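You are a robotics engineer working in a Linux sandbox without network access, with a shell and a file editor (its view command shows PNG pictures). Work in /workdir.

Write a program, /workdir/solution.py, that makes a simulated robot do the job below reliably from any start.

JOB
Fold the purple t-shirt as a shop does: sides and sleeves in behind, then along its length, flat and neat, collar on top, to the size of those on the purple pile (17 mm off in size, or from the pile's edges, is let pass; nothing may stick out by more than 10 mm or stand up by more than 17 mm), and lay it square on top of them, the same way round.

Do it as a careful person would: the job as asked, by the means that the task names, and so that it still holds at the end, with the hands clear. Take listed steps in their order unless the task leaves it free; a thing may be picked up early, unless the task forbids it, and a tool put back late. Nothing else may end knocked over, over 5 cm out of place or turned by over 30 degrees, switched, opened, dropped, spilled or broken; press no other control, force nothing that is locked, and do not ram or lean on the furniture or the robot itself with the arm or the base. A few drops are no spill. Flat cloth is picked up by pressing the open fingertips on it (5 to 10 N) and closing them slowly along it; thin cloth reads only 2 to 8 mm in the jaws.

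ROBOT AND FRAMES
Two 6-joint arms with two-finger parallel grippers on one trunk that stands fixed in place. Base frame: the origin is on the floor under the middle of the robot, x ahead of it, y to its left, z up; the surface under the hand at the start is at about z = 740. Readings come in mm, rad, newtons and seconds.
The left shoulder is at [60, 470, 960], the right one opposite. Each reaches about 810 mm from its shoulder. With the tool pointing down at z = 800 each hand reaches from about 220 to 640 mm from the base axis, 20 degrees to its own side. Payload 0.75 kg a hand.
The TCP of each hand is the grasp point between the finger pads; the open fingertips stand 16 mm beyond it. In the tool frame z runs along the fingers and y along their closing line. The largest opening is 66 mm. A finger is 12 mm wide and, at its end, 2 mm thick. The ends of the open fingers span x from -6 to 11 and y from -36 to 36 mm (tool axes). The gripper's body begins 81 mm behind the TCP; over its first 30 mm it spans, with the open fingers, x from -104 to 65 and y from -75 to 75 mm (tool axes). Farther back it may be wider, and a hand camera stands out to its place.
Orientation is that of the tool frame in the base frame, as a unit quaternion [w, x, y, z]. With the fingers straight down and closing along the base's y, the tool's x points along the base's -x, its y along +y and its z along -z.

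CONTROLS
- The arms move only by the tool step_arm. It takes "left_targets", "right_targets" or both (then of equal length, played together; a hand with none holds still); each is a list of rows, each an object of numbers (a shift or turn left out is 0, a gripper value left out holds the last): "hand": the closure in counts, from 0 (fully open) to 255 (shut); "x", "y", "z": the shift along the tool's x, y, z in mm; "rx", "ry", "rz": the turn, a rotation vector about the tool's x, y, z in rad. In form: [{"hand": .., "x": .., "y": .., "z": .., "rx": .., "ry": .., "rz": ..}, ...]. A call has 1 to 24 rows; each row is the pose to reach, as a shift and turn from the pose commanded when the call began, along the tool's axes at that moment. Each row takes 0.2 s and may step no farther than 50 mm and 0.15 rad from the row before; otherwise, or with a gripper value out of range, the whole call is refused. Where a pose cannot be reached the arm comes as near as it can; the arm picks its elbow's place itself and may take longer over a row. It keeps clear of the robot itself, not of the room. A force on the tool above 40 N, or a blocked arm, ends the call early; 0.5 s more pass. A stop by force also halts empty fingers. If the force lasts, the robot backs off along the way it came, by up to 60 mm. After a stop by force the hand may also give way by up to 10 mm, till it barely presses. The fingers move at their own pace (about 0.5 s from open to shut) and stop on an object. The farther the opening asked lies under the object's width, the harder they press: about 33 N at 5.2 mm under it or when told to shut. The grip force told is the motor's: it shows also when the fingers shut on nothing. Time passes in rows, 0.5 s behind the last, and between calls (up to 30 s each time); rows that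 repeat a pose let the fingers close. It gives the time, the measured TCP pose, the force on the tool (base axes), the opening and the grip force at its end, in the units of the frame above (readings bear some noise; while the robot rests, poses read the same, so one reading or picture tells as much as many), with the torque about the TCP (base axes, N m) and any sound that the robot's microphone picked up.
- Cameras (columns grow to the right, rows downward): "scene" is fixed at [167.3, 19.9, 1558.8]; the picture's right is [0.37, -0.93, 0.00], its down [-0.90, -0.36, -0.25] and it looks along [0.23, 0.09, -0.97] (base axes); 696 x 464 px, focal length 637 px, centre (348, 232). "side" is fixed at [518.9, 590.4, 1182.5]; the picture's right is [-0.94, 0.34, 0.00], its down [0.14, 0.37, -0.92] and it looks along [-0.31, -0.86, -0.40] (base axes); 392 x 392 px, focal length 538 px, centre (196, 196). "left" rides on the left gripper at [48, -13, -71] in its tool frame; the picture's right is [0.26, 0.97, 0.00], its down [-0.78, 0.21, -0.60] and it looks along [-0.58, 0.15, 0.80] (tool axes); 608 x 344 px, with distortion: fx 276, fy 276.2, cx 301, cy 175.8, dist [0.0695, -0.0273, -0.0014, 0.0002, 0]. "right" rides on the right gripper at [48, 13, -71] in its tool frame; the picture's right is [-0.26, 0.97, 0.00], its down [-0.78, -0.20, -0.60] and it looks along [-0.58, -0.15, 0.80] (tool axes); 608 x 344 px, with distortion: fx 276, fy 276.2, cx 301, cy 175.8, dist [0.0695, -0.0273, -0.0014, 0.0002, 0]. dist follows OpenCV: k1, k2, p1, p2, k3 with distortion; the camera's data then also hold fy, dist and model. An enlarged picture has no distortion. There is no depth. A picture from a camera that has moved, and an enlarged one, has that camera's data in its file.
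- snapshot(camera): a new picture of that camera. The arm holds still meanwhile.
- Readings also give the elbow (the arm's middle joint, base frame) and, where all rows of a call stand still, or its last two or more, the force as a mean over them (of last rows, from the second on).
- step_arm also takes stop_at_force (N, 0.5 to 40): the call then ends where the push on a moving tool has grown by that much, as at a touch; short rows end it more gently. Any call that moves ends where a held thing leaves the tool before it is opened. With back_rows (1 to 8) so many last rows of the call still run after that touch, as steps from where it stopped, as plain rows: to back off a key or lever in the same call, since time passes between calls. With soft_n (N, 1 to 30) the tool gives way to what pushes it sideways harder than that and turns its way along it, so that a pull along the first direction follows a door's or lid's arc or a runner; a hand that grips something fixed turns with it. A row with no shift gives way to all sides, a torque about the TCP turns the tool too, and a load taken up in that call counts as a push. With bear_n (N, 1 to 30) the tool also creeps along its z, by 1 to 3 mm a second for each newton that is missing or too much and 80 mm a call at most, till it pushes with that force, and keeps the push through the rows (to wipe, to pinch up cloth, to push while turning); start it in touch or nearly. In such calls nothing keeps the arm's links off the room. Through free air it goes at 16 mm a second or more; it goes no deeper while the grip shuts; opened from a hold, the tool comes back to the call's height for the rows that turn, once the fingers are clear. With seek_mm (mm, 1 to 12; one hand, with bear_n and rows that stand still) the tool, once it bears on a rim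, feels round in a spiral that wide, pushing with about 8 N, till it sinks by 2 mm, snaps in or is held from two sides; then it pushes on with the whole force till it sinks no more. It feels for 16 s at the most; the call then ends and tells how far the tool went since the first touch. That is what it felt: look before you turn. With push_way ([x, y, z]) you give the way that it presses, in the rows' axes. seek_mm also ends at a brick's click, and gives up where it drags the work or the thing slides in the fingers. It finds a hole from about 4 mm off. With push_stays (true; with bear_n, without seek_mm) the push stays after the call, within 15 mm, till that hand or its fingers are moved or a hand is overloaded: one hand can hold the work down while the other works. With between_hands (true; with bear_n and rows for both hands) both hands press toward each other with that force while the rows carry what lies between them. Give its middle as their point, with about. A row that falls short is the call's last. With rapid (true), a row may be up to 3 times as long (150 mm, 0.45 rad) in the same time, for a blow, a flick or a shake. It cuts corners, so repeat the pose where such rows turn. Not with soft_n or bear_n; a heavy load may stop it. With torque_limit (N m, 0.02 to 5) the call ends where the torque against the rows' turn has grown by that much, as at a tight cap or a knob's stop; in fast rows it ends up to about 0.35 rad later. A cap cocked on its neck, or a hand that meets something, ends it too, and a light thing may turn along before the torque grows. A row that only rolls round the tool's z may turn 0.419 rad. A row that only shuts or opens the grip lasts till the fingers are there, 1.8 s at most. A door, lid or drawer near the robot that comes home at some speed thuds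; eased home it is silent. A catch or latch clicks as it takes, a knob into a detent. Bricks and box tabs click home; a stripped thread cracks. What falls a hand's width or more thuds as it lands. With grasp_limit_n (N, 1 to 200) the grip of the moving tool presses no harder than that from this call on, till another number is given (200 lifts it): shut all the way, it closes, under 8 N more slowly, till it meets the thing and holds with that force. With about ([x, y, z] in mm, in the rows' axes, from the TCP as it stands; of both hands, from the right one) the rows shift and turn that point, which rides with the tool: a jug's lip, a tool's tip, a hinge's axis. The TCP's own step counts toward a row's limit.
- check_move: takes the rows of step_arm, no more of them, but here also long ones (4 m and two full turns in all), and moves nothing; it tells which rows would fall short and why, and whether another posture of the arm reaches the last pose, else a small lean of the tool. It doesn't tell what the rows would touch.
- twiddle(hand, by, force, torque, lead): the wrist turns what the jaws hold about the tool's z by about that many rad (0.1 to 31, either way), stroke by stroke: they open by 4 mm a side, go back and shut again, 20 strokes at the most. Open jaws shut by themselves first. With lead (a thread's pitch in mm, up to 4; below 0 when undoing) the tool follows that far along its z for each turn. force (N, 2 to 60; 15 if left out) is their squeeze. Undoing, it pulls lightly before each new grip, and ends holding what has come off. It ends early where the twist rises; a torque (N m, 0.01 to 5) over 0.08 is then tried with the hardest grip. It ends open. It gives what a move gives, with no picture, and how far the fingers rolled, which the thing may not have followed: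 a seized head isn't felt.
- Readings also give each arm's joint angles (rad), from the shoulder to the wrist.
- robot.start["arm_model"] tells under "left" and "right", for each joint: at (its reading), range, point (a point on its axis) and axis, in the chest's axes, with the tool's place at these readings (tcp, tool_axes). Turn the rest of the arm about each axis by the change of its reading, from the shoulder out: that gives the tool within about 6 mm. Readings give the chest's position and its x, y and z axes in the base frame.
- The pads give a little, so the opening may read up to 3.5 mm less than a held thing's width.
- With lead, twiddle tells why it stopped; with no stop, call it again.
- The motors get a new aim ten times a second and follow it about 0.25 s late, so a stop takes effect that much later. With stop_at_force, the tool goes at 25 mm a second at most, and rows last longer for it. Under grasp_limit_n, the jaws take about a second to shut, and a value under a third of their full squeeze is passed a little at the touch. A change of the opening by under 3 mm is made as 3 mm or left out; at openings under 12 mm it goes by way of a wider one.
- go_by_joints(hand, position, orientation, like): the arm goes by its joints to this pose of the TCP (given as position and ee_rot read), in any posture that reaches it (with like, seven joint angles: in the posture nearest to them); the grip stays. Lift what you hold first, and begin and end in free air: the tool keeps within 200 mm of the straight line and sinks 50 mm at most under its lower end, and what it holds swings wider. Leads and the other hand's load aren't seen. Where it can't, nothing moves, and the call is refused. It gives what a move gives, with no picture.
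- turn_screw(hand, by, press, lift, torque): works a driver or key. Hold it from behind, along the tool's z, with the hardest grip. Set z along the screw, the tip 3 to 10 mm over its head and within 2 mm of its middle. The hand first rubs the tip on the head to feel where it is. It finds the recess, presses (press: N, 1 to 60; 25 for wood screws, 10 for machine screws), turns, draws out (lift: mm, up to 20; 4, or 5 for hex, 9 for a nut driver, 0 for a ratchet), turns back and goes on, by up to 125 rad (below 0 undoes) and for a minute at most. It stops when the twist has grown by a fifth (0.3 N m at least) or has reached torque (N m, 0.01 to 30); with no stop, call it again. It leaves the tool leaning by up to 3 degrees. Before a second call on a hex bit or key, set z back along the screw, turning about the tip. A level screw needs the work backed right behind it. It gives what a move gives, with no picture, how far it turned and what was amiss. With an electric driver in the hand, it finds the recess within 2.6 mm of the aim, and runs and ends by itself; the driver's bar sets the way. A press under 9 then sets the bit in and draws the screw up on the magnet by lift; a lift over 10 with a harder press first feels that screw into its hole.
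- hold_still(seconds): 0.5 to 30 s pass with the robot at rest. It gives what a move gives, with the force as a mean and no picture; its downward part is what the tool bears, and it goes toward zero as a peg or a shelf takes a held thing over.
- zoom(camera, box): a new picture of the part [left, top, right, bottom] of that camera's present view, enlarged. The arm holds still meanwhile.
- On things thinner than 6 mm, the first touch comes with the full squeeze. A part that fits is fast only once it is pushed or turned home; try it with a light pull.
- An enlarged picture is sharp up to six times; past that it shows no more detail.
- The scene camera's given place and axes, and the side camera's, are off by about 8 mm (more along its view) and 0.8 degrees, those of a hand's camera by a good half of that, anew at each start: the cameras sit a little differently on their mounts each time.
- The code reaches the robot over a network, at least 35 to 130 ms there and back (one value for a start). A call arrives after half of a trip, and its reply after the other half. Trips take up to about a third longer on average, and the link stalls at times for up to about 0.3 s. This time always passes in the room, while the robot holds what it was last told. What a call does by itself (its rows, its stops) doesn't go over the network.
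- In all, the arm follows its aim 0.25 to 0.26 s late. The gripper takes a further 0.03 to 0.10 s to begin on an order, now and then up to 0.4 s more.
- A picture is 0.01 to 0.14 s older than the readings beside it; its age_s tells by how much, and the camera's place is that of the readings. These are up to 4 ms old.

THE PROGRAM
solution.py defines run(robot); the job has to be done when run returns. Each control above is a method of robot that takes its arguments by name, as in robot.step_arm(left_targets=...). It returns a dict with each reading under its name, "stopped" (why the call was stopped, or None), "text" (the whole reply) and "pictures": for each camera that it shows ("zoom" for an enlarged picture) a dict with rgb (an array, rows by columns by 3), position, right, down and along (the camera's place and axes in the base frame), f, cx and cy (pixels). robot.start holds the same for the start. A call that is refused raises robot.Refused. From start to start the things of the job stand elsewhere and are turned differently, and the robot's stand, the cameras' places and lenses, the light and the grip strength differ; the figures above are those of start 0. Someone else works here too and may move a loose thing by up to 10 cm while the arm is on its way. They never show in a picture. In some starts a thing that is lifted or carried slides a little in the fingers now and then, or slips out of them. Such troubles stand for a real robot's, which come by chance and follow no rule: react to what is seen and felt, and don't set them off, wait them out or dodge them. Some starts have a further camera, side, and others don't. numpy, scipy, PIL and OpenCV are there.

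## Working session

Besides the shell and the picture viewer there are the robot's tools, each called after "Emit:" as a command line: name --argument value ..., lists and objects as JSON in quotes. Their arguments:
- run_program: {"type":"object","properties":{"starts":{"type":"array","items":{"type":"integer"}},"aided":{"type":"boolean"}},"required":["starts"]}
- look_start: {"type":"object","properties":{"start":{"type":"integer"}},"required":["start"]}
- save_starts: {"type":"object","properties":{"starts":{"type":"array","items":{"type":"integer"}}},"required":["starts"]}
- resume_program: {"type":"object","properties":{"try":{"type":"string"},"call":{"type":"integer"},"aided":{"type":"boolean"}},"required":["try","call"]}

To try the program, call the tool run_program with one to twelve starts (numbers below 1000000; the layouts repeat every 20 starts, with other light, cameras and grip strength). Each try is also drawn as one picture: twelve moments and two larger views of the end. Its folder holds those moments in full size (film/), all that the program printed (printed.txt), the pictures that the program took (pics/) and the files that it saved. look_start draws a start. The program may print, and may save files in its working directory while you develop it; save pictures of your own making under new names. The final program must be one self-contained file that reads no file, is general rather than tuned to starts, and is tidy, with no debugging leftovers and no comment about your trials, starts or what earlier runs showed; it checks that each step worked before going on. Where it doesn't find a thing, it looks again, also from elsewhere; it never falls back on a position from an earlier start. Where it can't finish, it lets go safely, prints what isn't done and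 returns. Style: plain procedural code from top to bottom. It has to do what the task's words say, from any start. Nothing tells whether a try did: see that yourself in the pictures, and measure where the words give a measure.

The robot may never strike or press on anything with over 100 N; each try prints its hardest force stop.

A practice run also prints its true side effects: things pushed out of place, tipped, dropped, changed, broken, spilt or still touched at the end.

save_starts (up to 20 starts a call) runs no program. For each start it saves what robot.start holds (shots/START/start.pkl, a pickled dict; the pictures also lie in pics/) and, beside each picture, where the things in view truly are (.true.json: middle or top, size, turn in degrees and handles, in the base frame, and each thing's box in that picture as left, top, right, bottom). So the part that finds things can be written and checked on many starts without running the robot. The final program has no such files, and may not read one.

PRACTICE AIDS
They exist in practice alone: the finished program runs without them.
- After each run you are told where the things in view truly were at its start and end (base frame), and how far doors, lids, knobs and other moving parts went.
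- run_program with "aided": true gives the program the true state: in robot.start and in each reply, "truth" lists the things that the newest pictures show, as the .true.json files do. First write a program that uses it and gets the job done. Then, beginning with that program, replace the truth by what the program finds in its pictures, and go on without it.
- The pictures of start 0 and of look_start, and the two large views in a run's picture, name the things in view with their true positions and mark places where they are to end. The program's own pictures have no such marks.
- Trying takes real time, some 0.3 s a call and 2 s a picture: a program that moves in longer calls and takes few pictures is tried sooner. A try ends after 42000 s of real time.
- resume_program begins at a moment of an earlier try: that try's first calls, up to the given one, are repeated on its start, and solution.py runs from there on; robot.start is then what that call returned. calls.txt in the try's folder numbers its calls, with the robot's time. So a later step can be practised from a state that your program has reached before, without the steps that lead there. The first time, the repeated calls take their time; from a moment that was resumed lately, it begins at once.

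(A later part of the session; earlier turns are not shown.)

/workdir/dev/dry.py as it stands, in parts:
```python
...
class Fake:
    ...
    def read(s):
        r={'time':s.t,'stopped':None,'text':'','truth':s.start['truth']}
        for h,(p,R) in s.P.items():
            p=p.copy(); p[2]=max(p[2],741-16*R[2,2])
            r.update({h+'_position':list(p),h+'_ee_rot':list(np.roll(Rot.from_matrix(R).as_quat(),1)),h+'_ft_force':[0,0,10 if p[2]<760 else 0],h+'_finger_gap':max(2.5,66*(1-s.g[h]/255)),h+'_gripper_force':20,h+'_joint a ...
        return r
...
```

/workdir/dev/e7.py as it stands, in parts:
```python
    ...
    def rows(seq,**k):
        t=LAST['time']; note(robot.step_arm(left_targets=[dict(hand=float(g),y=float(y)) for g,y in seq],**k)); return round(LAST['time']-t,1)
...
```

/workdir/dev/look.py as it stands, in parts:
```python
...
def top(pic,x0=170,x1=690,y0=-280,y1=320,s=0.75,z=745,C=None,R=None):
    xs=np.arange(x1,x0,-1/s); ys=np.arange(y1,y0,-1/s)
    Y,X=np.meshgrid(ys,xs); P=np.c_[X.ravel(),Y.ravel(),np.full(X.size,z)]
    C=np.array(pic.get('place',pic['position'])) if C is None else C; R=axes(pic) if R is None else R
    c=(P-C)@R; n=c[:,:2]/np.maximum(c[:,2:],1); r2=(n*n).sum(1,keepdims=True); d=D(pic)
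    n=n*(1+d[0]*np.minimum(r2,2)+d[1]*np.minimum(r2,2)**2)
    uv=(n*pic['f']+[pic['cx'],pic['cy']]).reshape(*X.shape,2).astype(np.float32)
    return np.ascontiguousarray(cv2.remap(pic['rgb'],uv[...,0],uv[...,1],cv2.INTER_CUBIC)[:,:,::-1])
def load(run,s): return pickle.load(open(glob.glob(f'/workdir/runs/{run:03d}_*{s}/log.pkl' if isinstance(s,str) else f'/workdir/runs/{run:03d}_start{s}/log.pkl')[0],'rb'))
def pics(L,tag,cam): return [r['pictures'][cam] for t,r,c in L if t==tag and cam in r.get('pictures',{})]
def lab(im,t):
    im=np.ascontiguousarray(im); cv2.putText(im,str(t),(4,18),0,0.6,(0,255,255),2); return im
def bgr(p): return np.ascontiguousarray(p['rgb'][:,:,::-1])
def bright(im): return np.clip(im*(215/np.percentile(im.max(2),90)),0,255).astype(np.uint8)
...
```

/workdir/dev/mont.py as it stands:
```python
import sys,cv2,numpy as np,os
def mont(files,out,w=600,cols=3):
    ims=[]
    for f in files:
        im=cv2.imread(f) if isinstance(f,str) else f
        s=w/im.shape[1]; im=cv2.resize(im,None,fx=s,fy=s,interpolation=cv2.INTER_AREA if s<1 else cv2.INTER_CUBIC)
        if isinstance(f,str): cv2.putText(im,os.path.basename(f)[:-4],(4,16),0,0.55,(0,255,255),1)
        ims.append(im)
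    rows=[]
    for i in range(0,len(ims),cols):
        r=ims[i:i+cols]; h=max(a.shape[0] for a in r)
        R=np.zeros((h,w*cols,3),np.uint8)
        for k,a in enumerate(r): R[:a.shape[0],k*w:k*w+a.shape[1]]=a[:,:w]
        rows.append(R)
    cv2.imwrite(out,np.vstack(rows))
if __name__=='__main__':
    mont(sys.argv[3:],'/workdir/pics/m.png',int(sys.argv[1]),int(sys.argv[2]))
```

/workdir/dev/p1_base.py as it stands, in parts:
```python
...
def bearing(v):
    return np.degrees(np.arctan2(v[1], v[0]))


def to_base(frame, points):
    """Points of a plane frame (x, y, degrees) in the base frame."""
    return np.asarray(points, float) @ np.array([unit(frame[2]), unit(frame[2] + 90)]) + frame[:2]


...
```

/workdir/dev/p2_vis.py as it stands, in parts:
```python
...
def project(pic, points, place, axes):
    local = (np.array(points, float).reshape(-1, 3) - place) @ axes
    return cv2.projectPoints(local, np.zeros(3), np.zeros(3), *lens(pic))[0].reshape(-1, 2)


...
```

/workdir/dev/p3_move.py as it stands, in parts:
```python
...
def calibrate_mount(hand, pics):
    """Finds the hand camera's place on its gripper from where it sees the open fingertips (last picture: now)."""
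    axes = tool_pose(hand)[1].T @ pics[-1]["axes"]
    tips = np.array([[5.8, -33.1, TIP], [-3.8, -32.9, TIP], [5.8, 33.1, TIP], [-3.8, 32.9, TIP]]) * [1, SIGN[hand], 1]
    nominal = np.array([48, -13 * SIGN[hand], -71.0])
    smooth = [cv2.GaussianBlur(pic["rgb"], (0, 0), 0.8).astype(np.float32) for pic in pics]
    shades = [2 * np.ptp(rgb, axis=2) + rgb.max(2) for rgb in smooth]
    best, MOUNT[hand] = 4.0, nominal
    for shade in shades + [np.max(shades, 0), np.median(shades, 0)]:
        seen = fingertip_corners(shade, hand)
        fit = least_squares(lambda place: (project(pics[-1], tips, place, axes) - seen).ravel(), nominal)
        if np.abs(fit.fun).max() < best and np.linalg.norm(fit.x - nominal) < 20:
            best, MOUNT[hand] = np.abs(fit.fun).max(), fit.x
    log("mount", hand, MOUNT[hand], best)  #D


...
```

```bash
cd /workdir/dev && cat > v3.py <<'E'
from look import *
import sys
# rows = tags, cols = starts ; tag[:i][@cam]
run=int(sys.argv[1]); S=[int(s) for s in sys.argv[2].split(',')]; tags=sys.argv[3].split(',')
box=[float(v) for v in sys.argv[4].split(',')] if len(sys.argv)>4 else (230,560,-150,150)
Ls={s:load(run,s) for s in S}; w=min(390,1560//len(S)); sc=w/(box[3]-box[2]); rows=[]
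for tag in tags:
    i=-1; cam='top'
    if '@' in tag: tag,cam=tag.split('@')
    if ':' in tag: tag,i=tag.split(':'); i=int(i)
    row=[]
    for s in S:
        P=pics(Ls[s],tag,'scene' if cam=='top' else cam)
        if len(P)<=max(i,0): row.append(None); continue
        if cam=='top':
            im=bright(top(P[i],*box,sc,752))
            for k in range(int(box[2])//50*50,int(box[3]),50): cv2.line(im,(int((box[3]-k)*sc),im.shape[0]-8),(int((box[3]-k)*sc),im.shape[0]),(0,0,255),1)
            for k in range(int(box[0])//50*50,int(box[1]),50): cv2.line(im,(0,int((box[1]-k)*sc)),(8,int((box[1]-k)*sc)),(0,0,255),1)
        else:
            im=bright(bgr(P[i]))
            if cam=='side': im=im[50:330]
        im=cv2.resize(im,(w,int(im.shape[0]*w/im.shape[1])),interpolation=cv2.INTER_AREA); row.append(lab(im,f'{s} {tag}'))
    h=max([r.shape[0] for r in row if r is not None]+[1])
    rows.append(np.hstack([np.zeros((h,w,3),np.uint8) if r is None else cv2.resize(r,(w,h)) for r in row]))
cv2.imwrite('../pics/m.png',np.vstack(rows))
E
python3 v3.py 18 0,1,6,7,9,10 drawn,apex,hem_laid,packet 200,560,-150,150; for s in 0 1 6 7 9 10; do echo "== $s"; grep -E "^(strip|held|hem |drawn|packet|BACK|#packet|#patted|scoop|edge|#after)" ../runs/018_start$s/out.txt | cut -c1-200; done
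```

```text
== 0
strip [236.6, 4.8, 1.7] [182.9, 184.6, 186.2] 1.8 439.9
hem 1.0 -3.3 1.8 55.3 53.6
hem -1.0 -10.0 1.8 52.2 53.6
held [14.6, 48.4] [14.1, -49.3] [-5.1, 1.6] [-11.8, 1.0]
drawn [236.4, 12.6, 1.0] 280.9
#packet own [[486.0, -23.0], [502.0, 52.0], [418.0, -32.0], [413.0, 72.0]] neck [504.0, 18.0, 742.0] top 795.0 c [389.0, 16.0, 755.0]
packet [236.5, 6.2, 2.9] 61.2 -0.3 219.4 [178.0, 188.6]
edge [-0.2, 4.1] [386.4, 134.3, 734.8]
scoop [46.0, 0.8] 741.5
held [2.5, 40.9] [219.4, 183.3]
#after own [[404.0, 540.0], [443.0, 538.0], [337.0, 540.0], [401.0, 463.0]] neck [428.0, 566.0, 783.0] top 852.0 c [349.0, 490.0, 801.0]
== 1
strip [237.6, 1.6, 2.3] [180.2, 183.6, 187.1] 0.9 439.1
hem 1.0 2.0 0.9 58.8 52.3
hem -1.0 -5.4 0.9 53.2 52.3
held [22.4, 41.6] [18.0, -42.4] [0.9, 6.5] [-6.2, -1.1]
drawn [237.6, 0.8, 1.2] 247.9
#packet own [[490.0, -31.0], [486.0, 37.0], [400.0, -41.0], [380.0, 47.0]] neck [474.0, 4.0, 742.0] top 777.0 c [370.0, 8.0, 752.0]
packet [237.6, 0.3, 1.5] 39.9 8.3 216.3 [181.2, 189.4]
#patted own [[489.0, -32.0], [485.0, 37.0], [400.0, -41.0], [380.0, 47.0]] neck [474.0, 4.0, 742.0] top 778.0 c [370.0, 8.0, 751.0]
edge [-0.1, 4.8] [372.4, 127.8, 741.0]
scoop [61.4, 1.9] 746.4
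held [11.3, 26.6] [216.3, 185.3]
#after own [[503.0, 542.0], [551.0, 472.0], [465.0, 542.0], [459.0, 453.0]] neck [538.0, 522.0, 789.0] top 826.0 c [442.0, 493.0, 798.0]
== 6
strip [241.4, -11.5, 4.9] [185.8, 186.9, 187.9] 0.1 438.6
hem 1.0 -4.2 0.1 49.5 47.0
hem -1.0 -11.0 0.1 48.5 47.0
held [14.4, 42.5] [12.7, -41.0] [-4.5, 2.2] [-11.0, -2.4]
drawn [242.3, -21.2, 0.6] 260.3
#packet own [[506.0, -61.0], [483.0, 12.0], [424.0, -58.0], [405.0, 30.0]] neck [496.0, -15.0, 742.0] top 790.0 c [384.0, -20.0, 752.0]
packet [242.4, -29.4, 3.7] 47.0 8.6 221.8 [185.8, 191.8]
#patted own [[506.0, -62.0], [482.0, 12.0], [424.0, -58.0], [405.0, 30.0]] neck [496.0, -15.0, 742.0] top 789.0 c [383.0, -20.0, 752.0]
edge [0.0, -0.1] [377.9, 104.7, 739.8]
scoop [48.2, 3.0] 748.3
held [11.7, 47.6] [221.8, 188.8]
#after own [[378.0, 451.0], [395.0, 386.0], [340.0, 456.0], [331.0, 373.0]] neck [423.0, 429.0, 783.0] top 854.0 c [314.0, 427.0, 801.0]
== 7
strip [232.8, -1.7, 2.8] [181.3, 183.7, 186.1] 1.0 439.1
hem 1.0 4.2 1.0 62.2 52.8
hem -1.0 -1.5 1.0 61.2 52.8
held [18.5, 42.3] [19.8, -43.2] [2.8, 9.6] [-2.1, -8.6]
drawn [232.9, -4.9, 2.2] 275.3
#packet own [[502.0, -35.0], [490.0, 48.0], [427.0, -46.0], [409.0, 54.0]] neck [502.0, 2.0, 742.0] top 775.0 c [389.0, 2.0, 751.0]
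packet [233.0, -7.3, 3.1] 59.4 3.3 219.2 [183.7, 188.3]
edge [-0.1, 2.7] [382.5, 123.0, 745.9]
scoop [55.7, 10.2] 750.4
held [13.6, 31.1] [219.2, 186.0]
#after own [[408.0, 548.0], [486.0, 484.0], [400.0, 545.0], [427.0, 454.0]] neck [474.0, 551.0, 782.0] top 825.0 c [380.0, 493.0, 795.0]
== 9
strip [234.1, -3.8, 2.9] [182.1, 184.0, 186.0] 1.1 439.4
hem 1.0 3.1 1.1 65.3 61.2
hem -1.0 -3.8 1.1 65.9 61.2
held [21.9, 47.3] [18.1, -48.6] [1.8, 4.3] [-4.6, -5.0]
drawn [233.8, 2.2, 1.1] 247.4
#packet own [[475.0, -35.0], [469.0, 35.0], [390.0, -46.0], [377.0, 51.0]] neck [467.0, 4.0, 742.0] top 776.0 c [361.0, 6.0, 751.0]
packet [233.7, 6.0, -0.3] 35.8 0.7 212.3 [192.1, 186.6]
edge [0.0, 3.3] [368.2, 128.9, 740.7]
scoop [65.9, 6.7] 745.5
held [19.1, 23.6] [212.3, 189.4]
#after own [[414.0, 613.0], [471.0, 523.0], [372.0, 583.0], [395.0, 489.0]] neck [455.0, 575.0, 784.0] top 826.0 c [361.0, 529.0, 796.0]
== 10
strip [233.4, 1.2, 1.7] [178.9, 183.9, 188.9] 0.7 440.0
hem 1.0 7.1 0.7 57.5 51.8
hem -1.0 -4.7 0.7 53.6 51.8
held [21.7, 39.3] [14.8, -42.9] [6.3, 5.8] [-5.3, -2.0]
drawn [233.7, -9.1, 0.2] 262.1
#packet own [[501.0, -42.0], [480.0, 9.0], [413.0, -55.0], [396.0, 37.0]] neck [489.0, -8.0, 742.0] top 780.0 c [380.0, -7.0, 752.0]
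packet [233.7, -13.4, 1.4] 50.4 6.2 217.9 [183.0, 191.1]
```

View /workdir/pics/m.png

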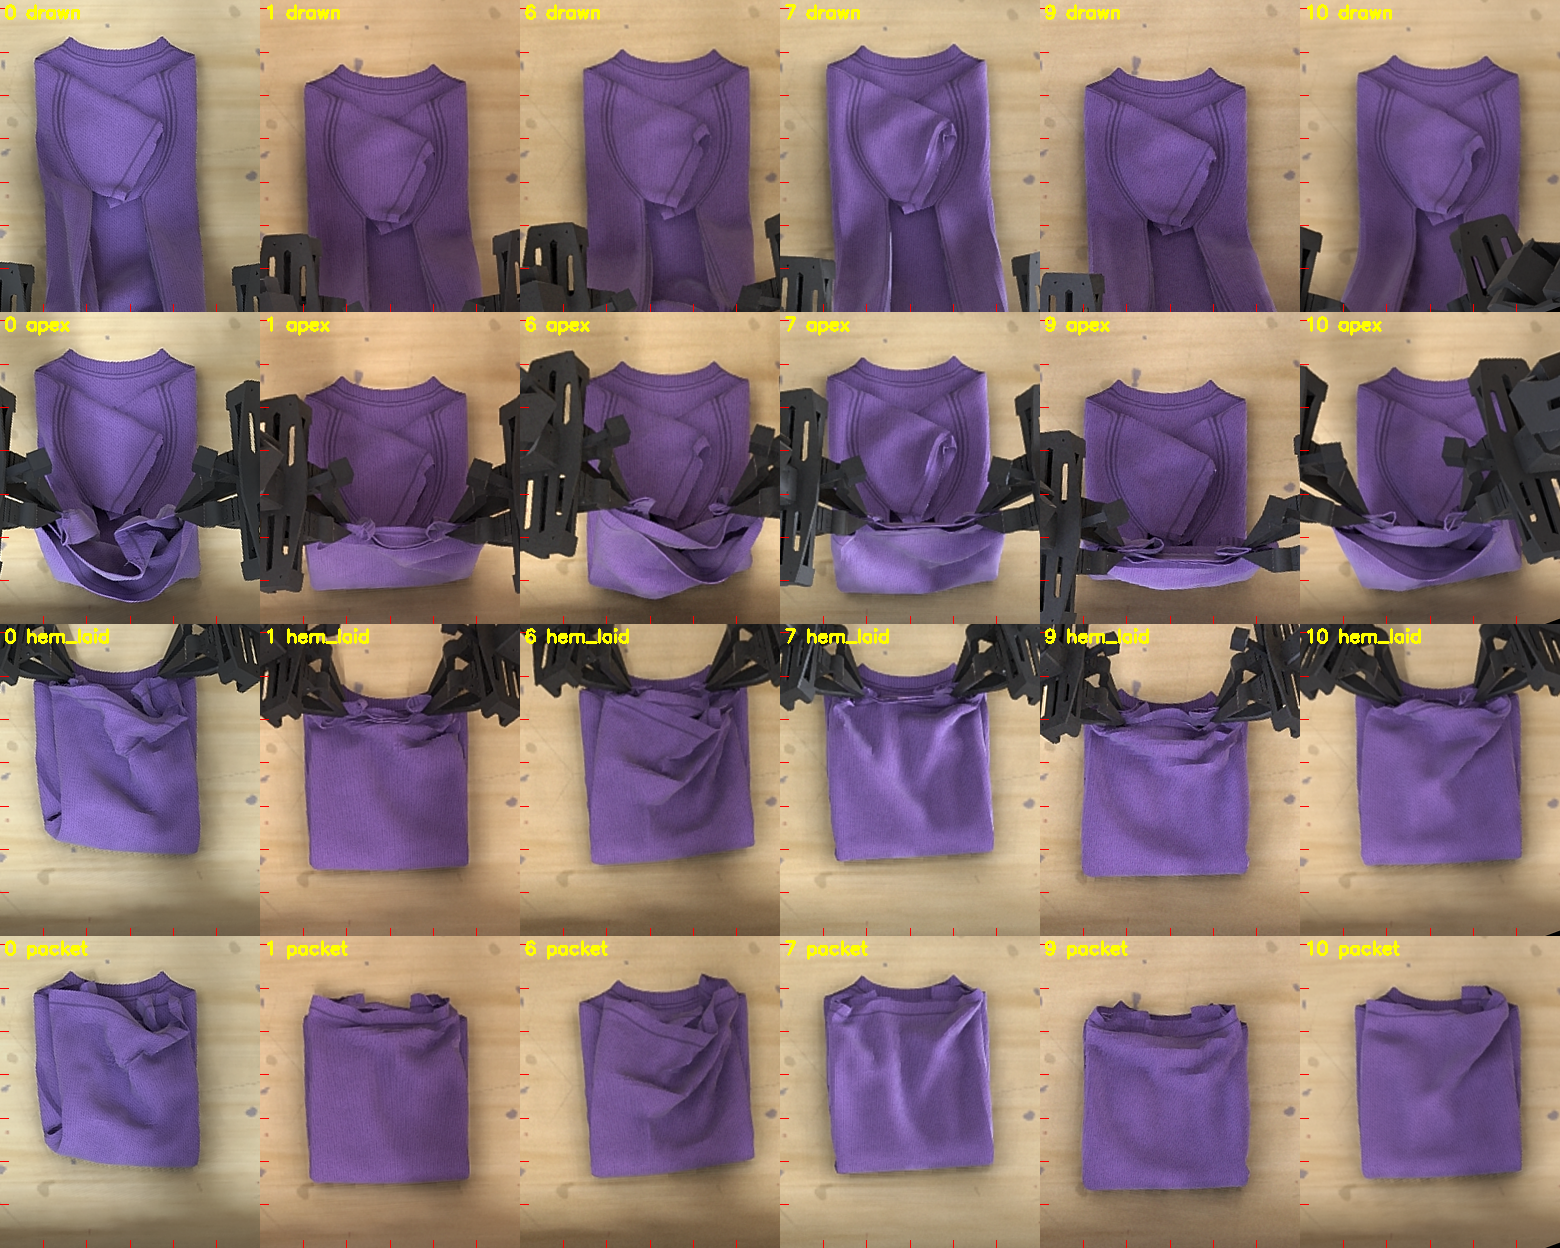

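```bash
cd /workdir/dev && for s in 0 1 6 7 9 10 5 16; do echo "== $s"; grep -E "fold_length>pinch" ../runs/018_start$s/out.txt | tail -3 | cut -c1-250; done; python3 v3.py 18 0,1,6,7,9 scooped,hanging@scene,hanging@side,over@side,laid@left,after@left 200,560,-150,200
```

```text
== 0
  t=71.5 fold_length>pinch | l [242.3, 55.7, 748.3] e=[5.1, -4.8, 15.2] F=[2, -1, 4] g=37.7 | r [238.6, -43.3, 749.6] e=[5.5, 5.2, 16.9] F=[1, 0, 6] g=38.1 SHORT ["row 3 (row 3: the arm would meet the robot's body; short by 9.0 mm and 0.0 rad)", "row
  t=72.2 fold_length>pinch | l [242.2, 56.0, 745.2] e=[2.9, -2.4, 0.9] F=[2, 0, 5] g=37.7 | r [238.5, -43.3, 749.5] e=[3.0, 2.7, 4.5] F=[2, 1, 4] g=38.1 SHORT ["row 3 (row 3: the arm would meet the robot's body; short by 9.0 mm and 0.0 rad)", "row 1 
  t=74.0 fold_length>pinch | l [244.6, 55.1, 743.1] e=[-2.8, -0.9, -1.3] F=[-6, 6, 6] g=2.4 | r [240.4, -43.1, 746.3] e=[-3.1, -0.0, 1.3] F=[-7, -8, 4] g=1.7
== 1
  t=69.8 fold_length>pinch | l [252.4, 55.6, 759.6] e=[3.6, -1.6, 3.6] F=[1, -2, 4] g=43.9 | r [249.0, -45.5, 761.9] e=[3.4, 2.1, 5.9] F=[2, 1, 4] g=43.7
  t=71.0 fold_length>pinch | l [253.9, 53.9, 743.9] e=[8.6, -4.9, 11.0] F=[-1, 4, 16] g=43.7 | r [247.3, -45.7, 742.3] e=[5.2, 4.1, 9.6] F=[2, 1, 9] g=43.7
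  t=72.7 fold_length>pinch | l [259.2, 50.6, 744.0] e=[4.3, -5.5, 11.1] F=[-7, 9, 16] g=4.9 | r [251.0, -41.1, 742.4] e=[-0.5, 5.1, 9.7] F=[-6, -7, 11] g=3.4
== 6
  t=73.4 fold_length>pinch | l [244.8, 34.8, 750.4] e=[8.2, -3.3, 18.0] F=[2, -1, 5] g=37.8 | r [244.3, -56.0, 746.5] e=[5.7, 4.3, 13.4] F=[2, 1, 5] g=37.8 SHORT ["row 2 (row 2: the arm would meet the robot's body; short by 5.0 mm and 0.0 rad)"]
  t=74.2 fold_length>pinch | l [244.2, 35.5, 748.5] e=[4.2, -0.8, 4.4] F=[0, 1, 5] g=37.8 | r [244.2, -56.1, 743.5] e=[2.8, 2.2, -1.0] F=[3, 2, 5] g=37.8 SHORT ["row 1 (row 1: the arm would meet the robot's body; short by 3.0 mm and 0.0 rad)"]
  t=76.0 fold_length>pinch | l [247.6, 34.2, 747.2] e=[-0.7, -0.2, 3.1] F=[-7, 9, 6] g=2.1 | r [246.5, -53.7, 741.8] e=[-2.8, 1.3, -2.7] F=[-8, -8, 8] g=3.3
== 7
  t=69.5 fold_length>pinch | l [242.3, 53.4, 762.2] e=[-0.4, -4.8, 6.2] F=[0, -2, 5] g=37.7 | r [245.4, -56.9, 761.9] e=[2.8, 2.9, 5.9] F=[2, 3, 4] g=38.0
  t=70.6 fold_length>pinch | l [246.4, 54.0, 746.2] e=[3.3, -9.0, 13.1] F=[-1, 3, 15] g=37.2 | r [246.5, -55.6, 746.9] e=[6.6, 7.1, 13.7] F=[-2, -4, 17] g=37.7
  t=72.4 fold_length>pinch | l [252.0, 51.0, 746.9] e=[0.7, -9.8, 13.9] F=[-5, 6, 19] g=3.6 | r [252.5, -52.4, 747.9] e=[4.7, 7.2, 14.8] F=[-8, -10, 18] g=3.4
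== 9
  t=73.9 fold_length>pinch | l [247.6, 55.8, 743.8] e=[2.1, -3.1, 10.8] F=[-4, 11, 22] g=46.1 | r [244.5, -62.4, 741.0] e=[5.6, 5.2, 7.8] F=[2, 2, 6] g=44.0
  t=74.7 fold_length>pinch | r [244.8, -62.1, 740.5] e=[5.9, 5.5, 9.9] F=[0, -3, 11] g=44.0
  t=76.5 fold_length>pinch | l [255.4, 48.9, 744.3] e=[0.8, -6.2, 11.3] F=[-8, 8, 15] g=4.2 | r [249.9, -56.4, 741.8] e=[2.2, 6.4, 11.1] F=[-7, -9, 14] g=3.7
== 10
  t=70.7 fold_length>pinch | l [248.5, 55.7, 759.2] e=[1.0, -0.7, 3.2] F=[-1, 3, 6] g=38.1 | r [242.3, -47.3, 762.3] e=[3.5, 2.2, 6.3] F=[2, 1, 6] g=37.6
  t=71.9 fold_length>pinch | l [251.7, 50.3, 749.4] e=[5.3, -6.7, 16.4] F=[-5, 10, 21] g=37.6 | r [240.9, -46.1, 744.7] e=[5.7, 5.6, 11.8] F=[1, -1, 9] g=37.6
  t=73.7 fold_length>pinch | l [260.2, 47.0, 750.1] e=[5.6, -7.7, 17.1] F=[-9, 11, 21] g=2.9 | r [244.1, -43.2, 744.3] e=[0.9, 5.6, 11.5] F=[-7, -8, 12] g=3.2
== 5
  t=70.4 fold_length>pinch | l [241.4, 55.3, 758.4] e=[5.4, -6.6, 25.2] F=[2, -2, 4] g=33.0 | r [244.1, -46.9, 756.3] e=[7.6, 6.7, 23.5] F=[3, 2, 3] g=33.0 SHORT ["row 1 (row 1: the arm would meet the robot's body; short by 4.0 mm and 0.0 rad)"]
  t=71.2 fold_length>pinch | l [241.4, 55.4, 758.3] e=[3.4, -4.3, 13.8] F=[0, -1, 5] g=33.0 | r [243.6, -47.4, 750.6] e=[4.2, 3.3, 7.2] F=[2, 1, 5] g=33.0 SHORT ["row 1 (row 1: the arm would meet the robot's body; short by 4.0 mm and 0.0 rad)"]
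  t=73.0 fold_length>pinch | l [247.1, 56.5, 755.3] e=[2.6, -0.3, 10.9] F=[-5, 6, 4] g=0.0 | r [245.0, -47.0, 746.0] e=[-0.9, 0.4, 2.6] F=[-7, -9, 4] g=0.0
== 16
  t=73.2 fold_length>pinch | l [242.4, 51.4, 760.4] e=[10.0, -2.4, 27.5] F=[2, 0, 3] g=38.6 | r [237.7, -47.3, 759.9] e=[6.0, 6.7, 27.0] F=[2, 0, 4] g=38.0 SHORT ["row 1 (row 1: the arm would meet the robot's body; short by 8.0 mm and 0.0 rad)", "row
  t=74.1 fold_length>pinch | l [242.3, 51.5, 760.3] e=[6.5, -1.5, 16.9] F=[2, -1, 4] g=38.6 | r [237.5, -47.6, 758.2] e=[3.6, 3.8, 14.0] F=[1, 0, 4] g=38.0 SHORT ["row 1 (row 1: the arm would meet the robot's body; short by 5.0 mm and 0.0 rad)", "row
  t=75.9 fold_length>pinch | l [246.8, 49.5, 758.1] e=[3.3, -0.1, 14.6] F=[-6, 7, 4] g=0.0 | r [241.8, -46.0, 755.1] e=[0.4, 1.3, 10.9] F=[-6, -7, 5] g=0.0
```

View /workdir/pics/m.png

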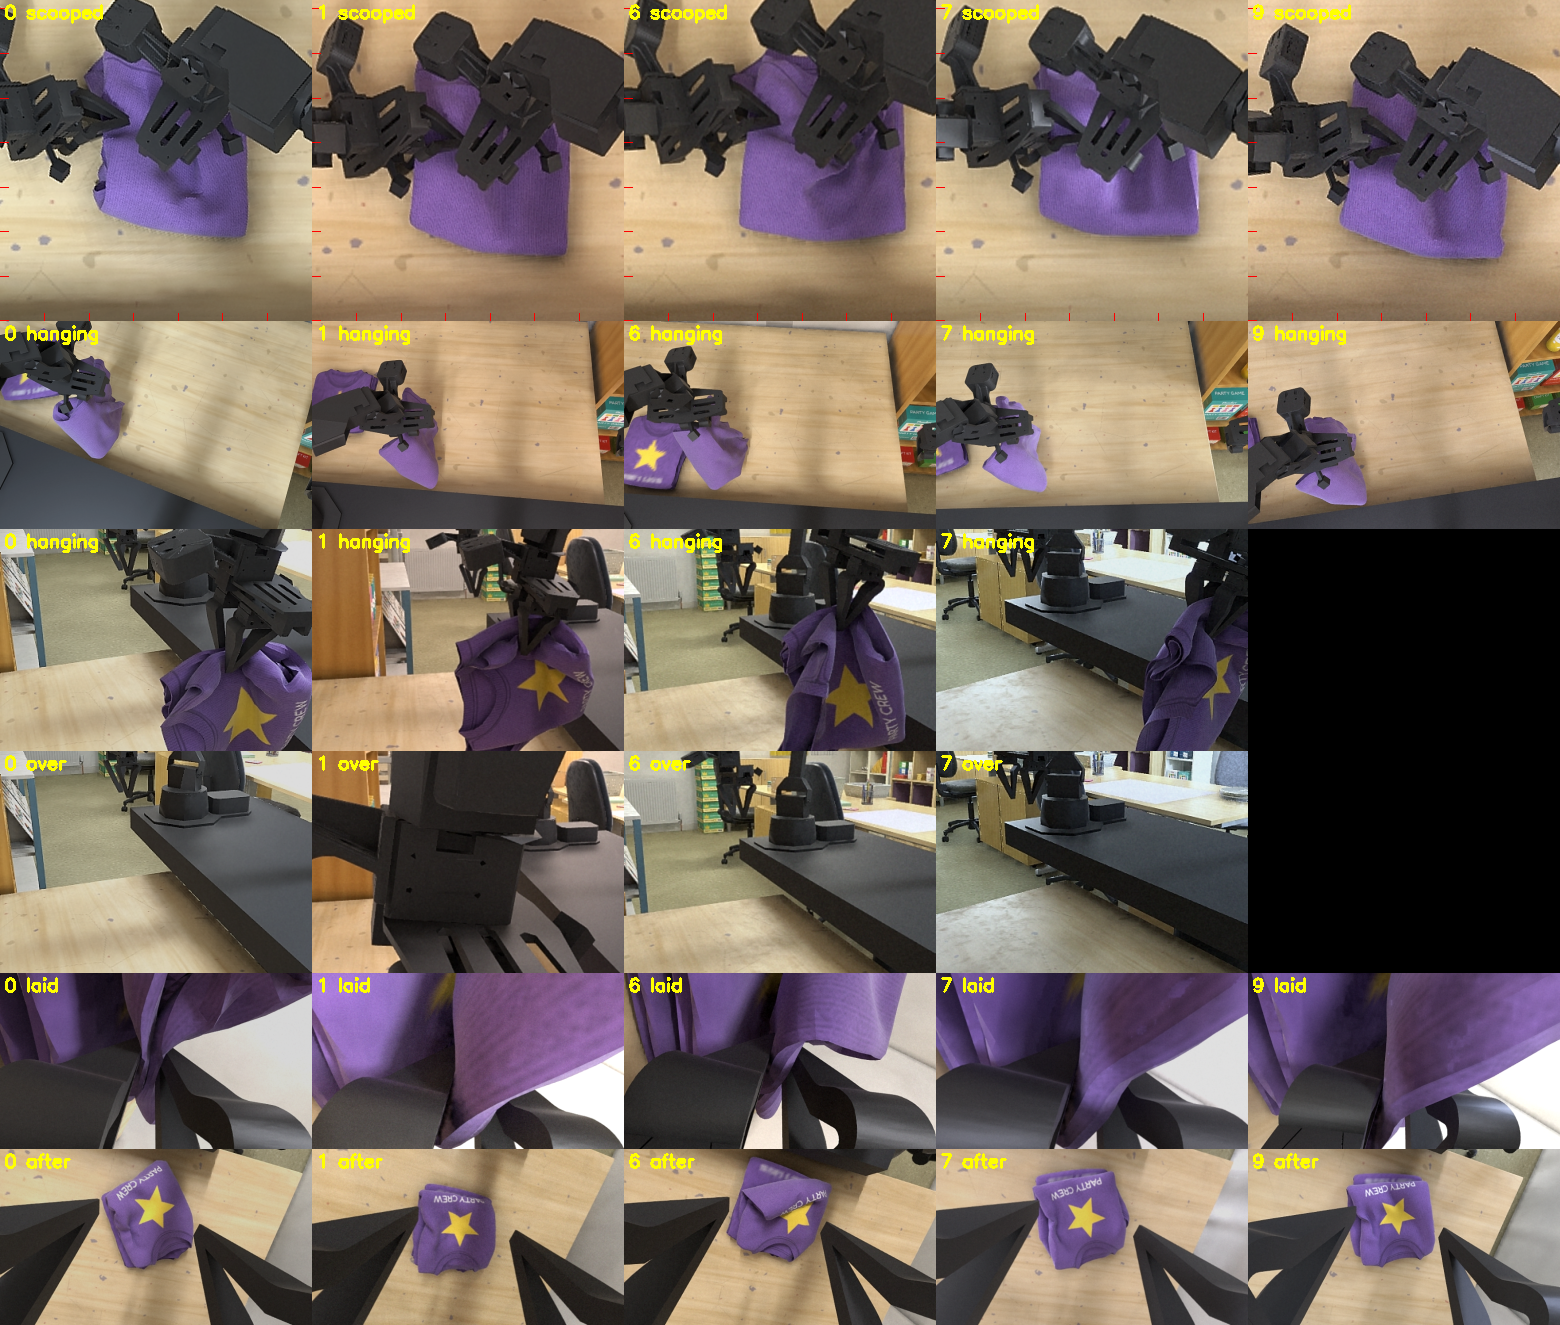

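```bash
cd /workdir/dev && ls ../runs/018_start1 ../runs/018_start1/film | head -40; python3 - <<'E'
from look import *
ims=[]
PILES = {0:(380,494,31),1:(449,488,2),7:(378,486,19),9:(361,522,15)}
for s in (1,7,9):
    p=pics(load(18,s),'after','left')[-1]; c=PILES[s]
    ims.append(lab(bright(top(p,c[0]-170,c[0]+170,c[1]-170,c[1]+170,1.5,795)),s))
cv2.imwrite('../pics/m.png',np.hstack(ims))
E
```

```text
../runs/018_start1:
calls.txt
film
film.png
log.pkl
out.txt
pics
printed.txt
solution.py

../runs/018_start1/film:
00_0s.png
01_9s.png
02_23s.png
03_37s.png
04_45s.png
05_56s.png
06_71s.png
07_78s.png
08_87s.png
09_108s.png
10_119s.png
11_133s.png
```

View /workdir/pics/m.png

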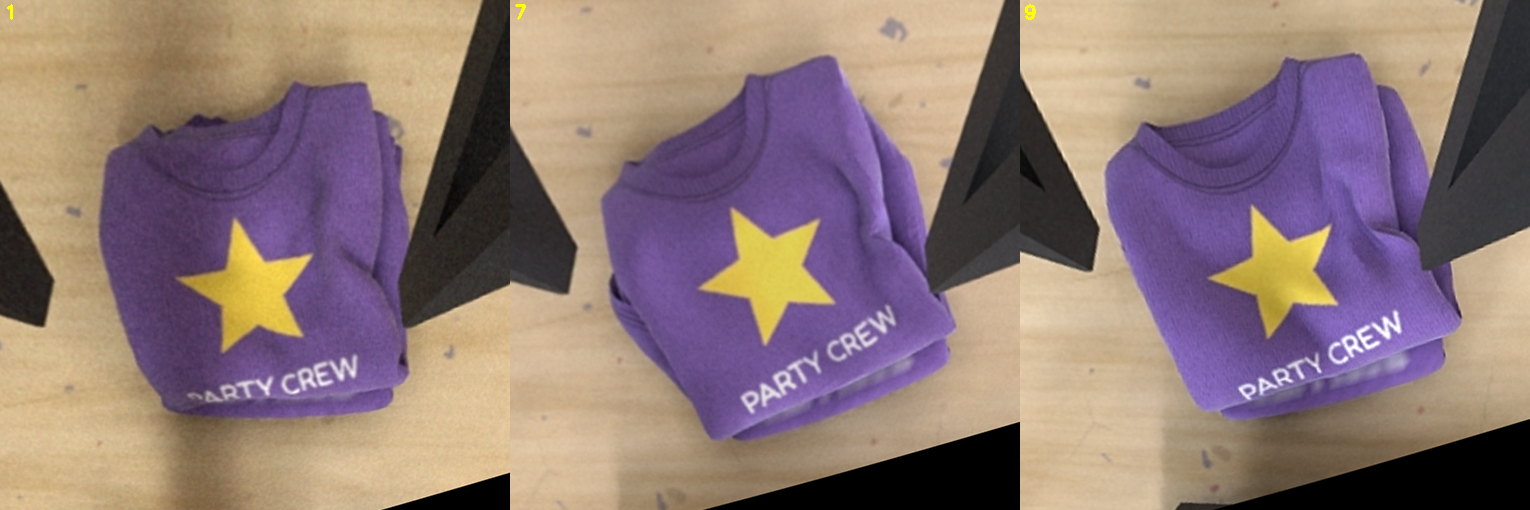

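View /workdir/runs/018_start1/film.png

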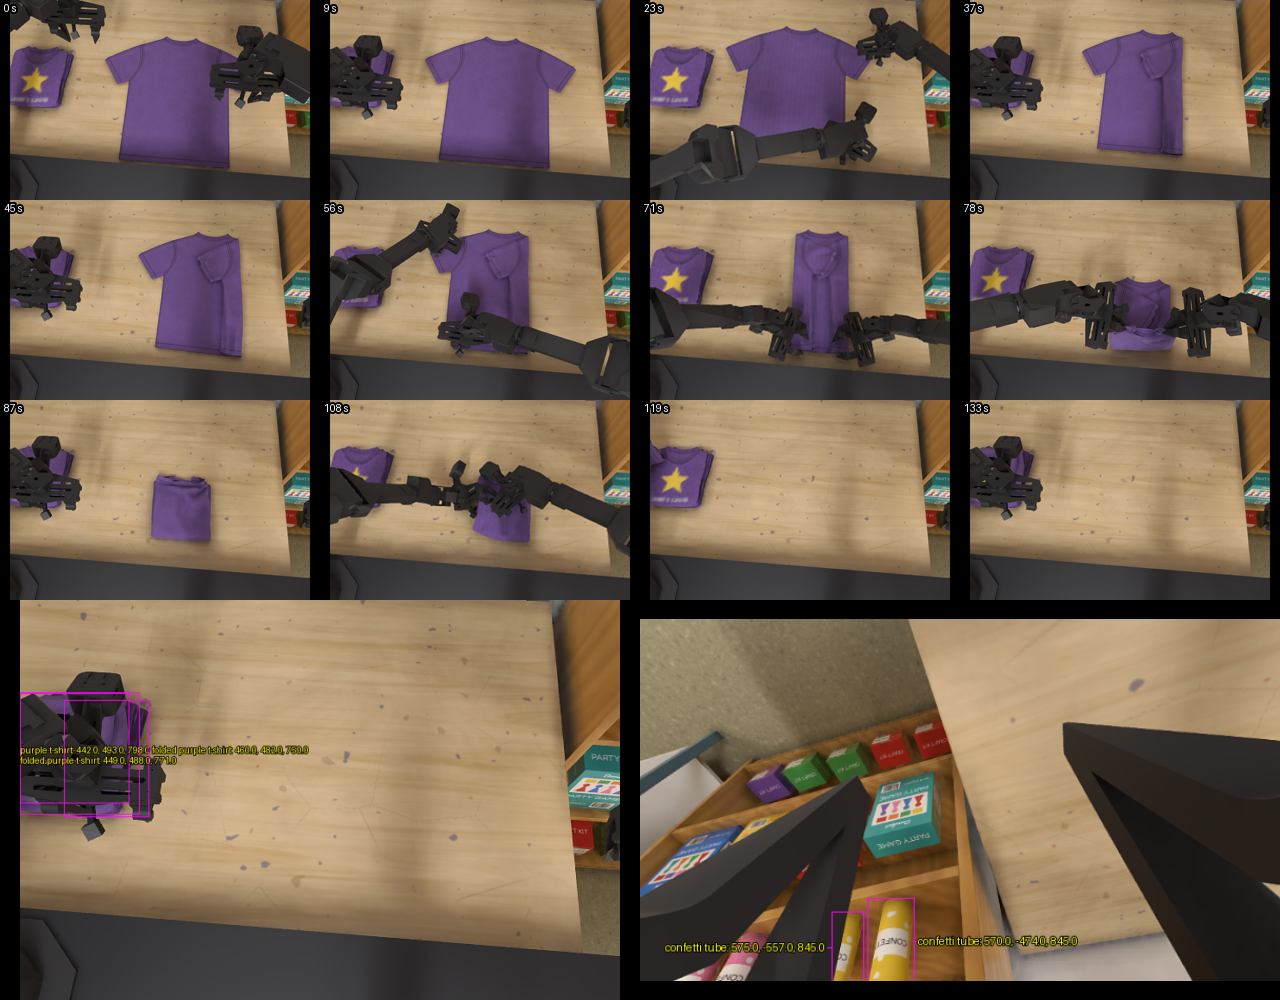

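```bash
cd /workdir/dev
cat > t1.py <<'E'
from look import *
g={}; exec(open('p1_base.py').read()+open('p2_vis.py').read()+open('p3_move.py').read(),g)
globals().update({k:g[k] for k in ('project','on_plane','colour_masks','unit','bearing')})
ims=[]
for s in (0,1,3,5,6,7,9,10,16):
    L=load(17,s)
    for t,r,c in L:
        if t=='under' and 'scene' in r.get('pictures',{}):
            p=r['pictures']['scene']; g['NOW'].update(last); tip,ax=g['tool_pose']('left')
            up=tip+np.sign(ax[2,1])*ax[:,1]*29
            px=project(p,up,p['place'],p['axes'])[0]; x,y=px.astype(int)
            im=cv2.resize(bright(bgr(p))[y-40:y+40,x-50:x+30],None,fx=4,fy=4,interpolation=cv2.INTER_CUBIC)
            cv2.circle(im,(200,160),4,(0,0,255),1); ims.append(lab(im,s)); break
        if 'left_position' in r: last=r
mont(ims,'../pics/m.png',320,5)
E
python3 t1.py
```

```text
(no output)
```

View /workdir/pics/m.png

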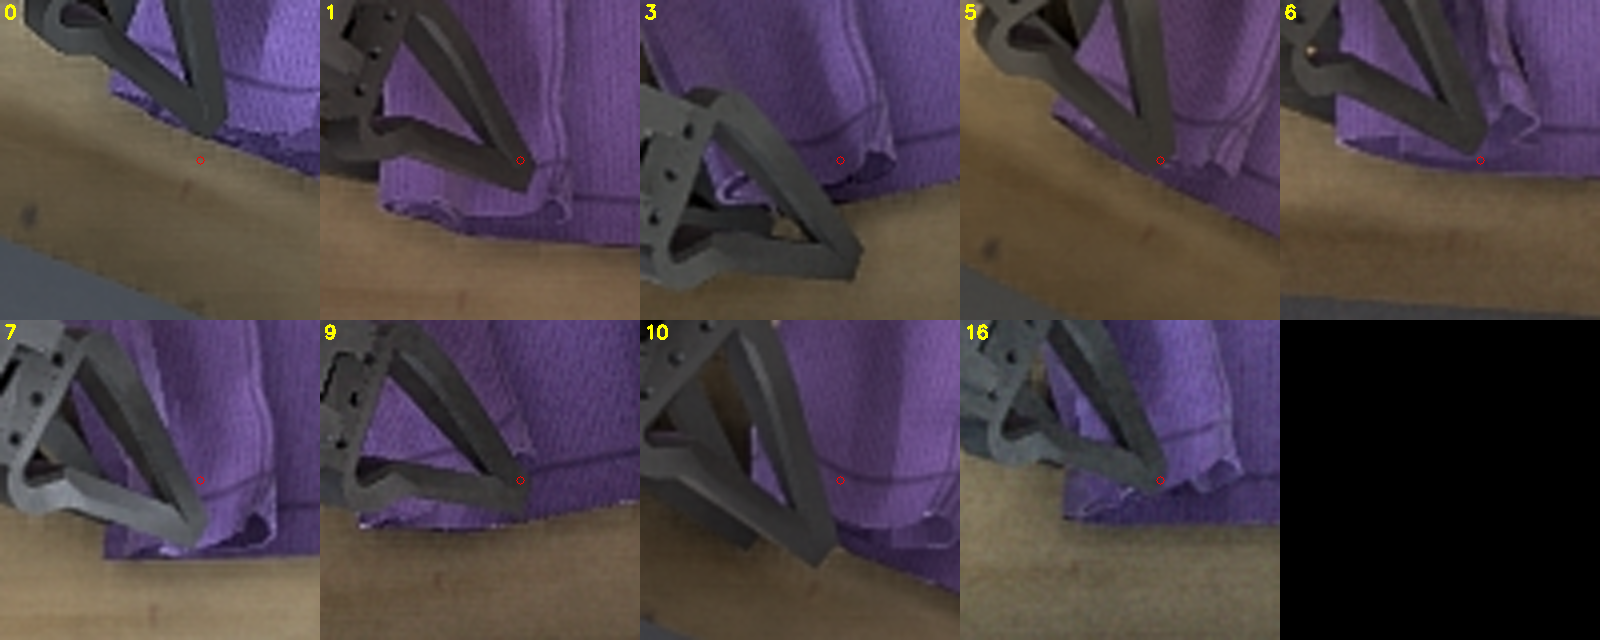

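```bash
cd /workdir/dev && cat >> p2_vis.py <<'E'


def shade_of(pic):
    """A measure that is low on the grippers, which are darker and greyer than the cloth and the wood."""
    rgb = cv2.GaussianBlur(pic["rgb"], (0, 0), 0.8).astype(np.float32)
    return 2 * np.ptp(rgb, axis=2) + rgb.max(2)


def fingertip_in(pic, expected, pointing, radius=48):
    """Where the picture shows the tip of a finger that points along the azimuth; None if there is none.
    It is looked for around the expected point, at that height."""
    frame = np.r_[expected[:2], pointing]
    local = np.moveaxis(np.indices((2 * radius, 2 * radius)), 0, 2).reshape(-1, 2) - radius
    pixels = project(pic, np.c_[to_base(frame, local), np.full(len(local), expected[2])], pic["place"], pic["axes"])
    window = cv2.remap(shade_of(pic), pixels.reshape(2 * radius, 2 * radius, 2).astype(np.float32), None, cv2.INTER_LINEAR)
    finger, ground = np.percentile(window[:radius // 2], 12), np.percentile(window[-radius // 2:], 30)
    dark = cv2.morphologyEx((window < 0.55 * finger + 0.45 * ground).astype(np.uint8), cv2.MORPH_OPEN, np.ones((4, 4)))
    count, labels, stats, _ = cv2.connectedComponentsWithStats(dark)
    if count < 2 or finger > 0.75 * ground:
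        return None
    points = np.argwhere(labels == 1 + stats[1:, 4].argmax()) - radius
    end = points[:, 0].max()
    return to_base(frame, [end, points[points[:, 0] > end - 6, 1].mean()]) if end < radius - 3 else None
E
python3 - <<'E'
s=open('p3_move.py').read()
s=s.replace('''    smooth = [cv2.GaussianBlur(pic["rgb"], (0, 0), 0.8).astype(np.float32) for pic in pics]
    shades = [2 * np.ptp(rgb, axis=2) + rgb.max(2) for rgb in smooth]
''','''    shades = [shade_of(pic) for pic in pics]
''')
open('p3_move.py','w').write(s)
s=open('t1.py').read()
s=s.replace("cv2.circle(im,(200,160),4,(0,0,255),1);","""cv2.circle(im,(200,160),4,(0,0,255),1); f=g['fingertip_in'](p,up,bearing(ax[:,2])); print(s,None if f is None else np.round(f-up[:2]))
            if f is not None: q=project(p,np.r_[f,up[2]],p['place'],p['axes'])[0]; cv2.circle(im,tuple(((q-[x-50,y-40]+.5)*4).astype(int)),4,(0,255,0),2)
           """)
open('t1.py','w').write(s)
E
python3 t1.py
```

```text
0 [11. -1.]
1 [-2. -4.]
3 [-21.  -4.]
5 [ 0. -1.]
6 [ 8. -1.]
7 [-11.  -0.]
9 [-3. -2.]
10 [-18.  -6.]
16 [4. 0.]
```

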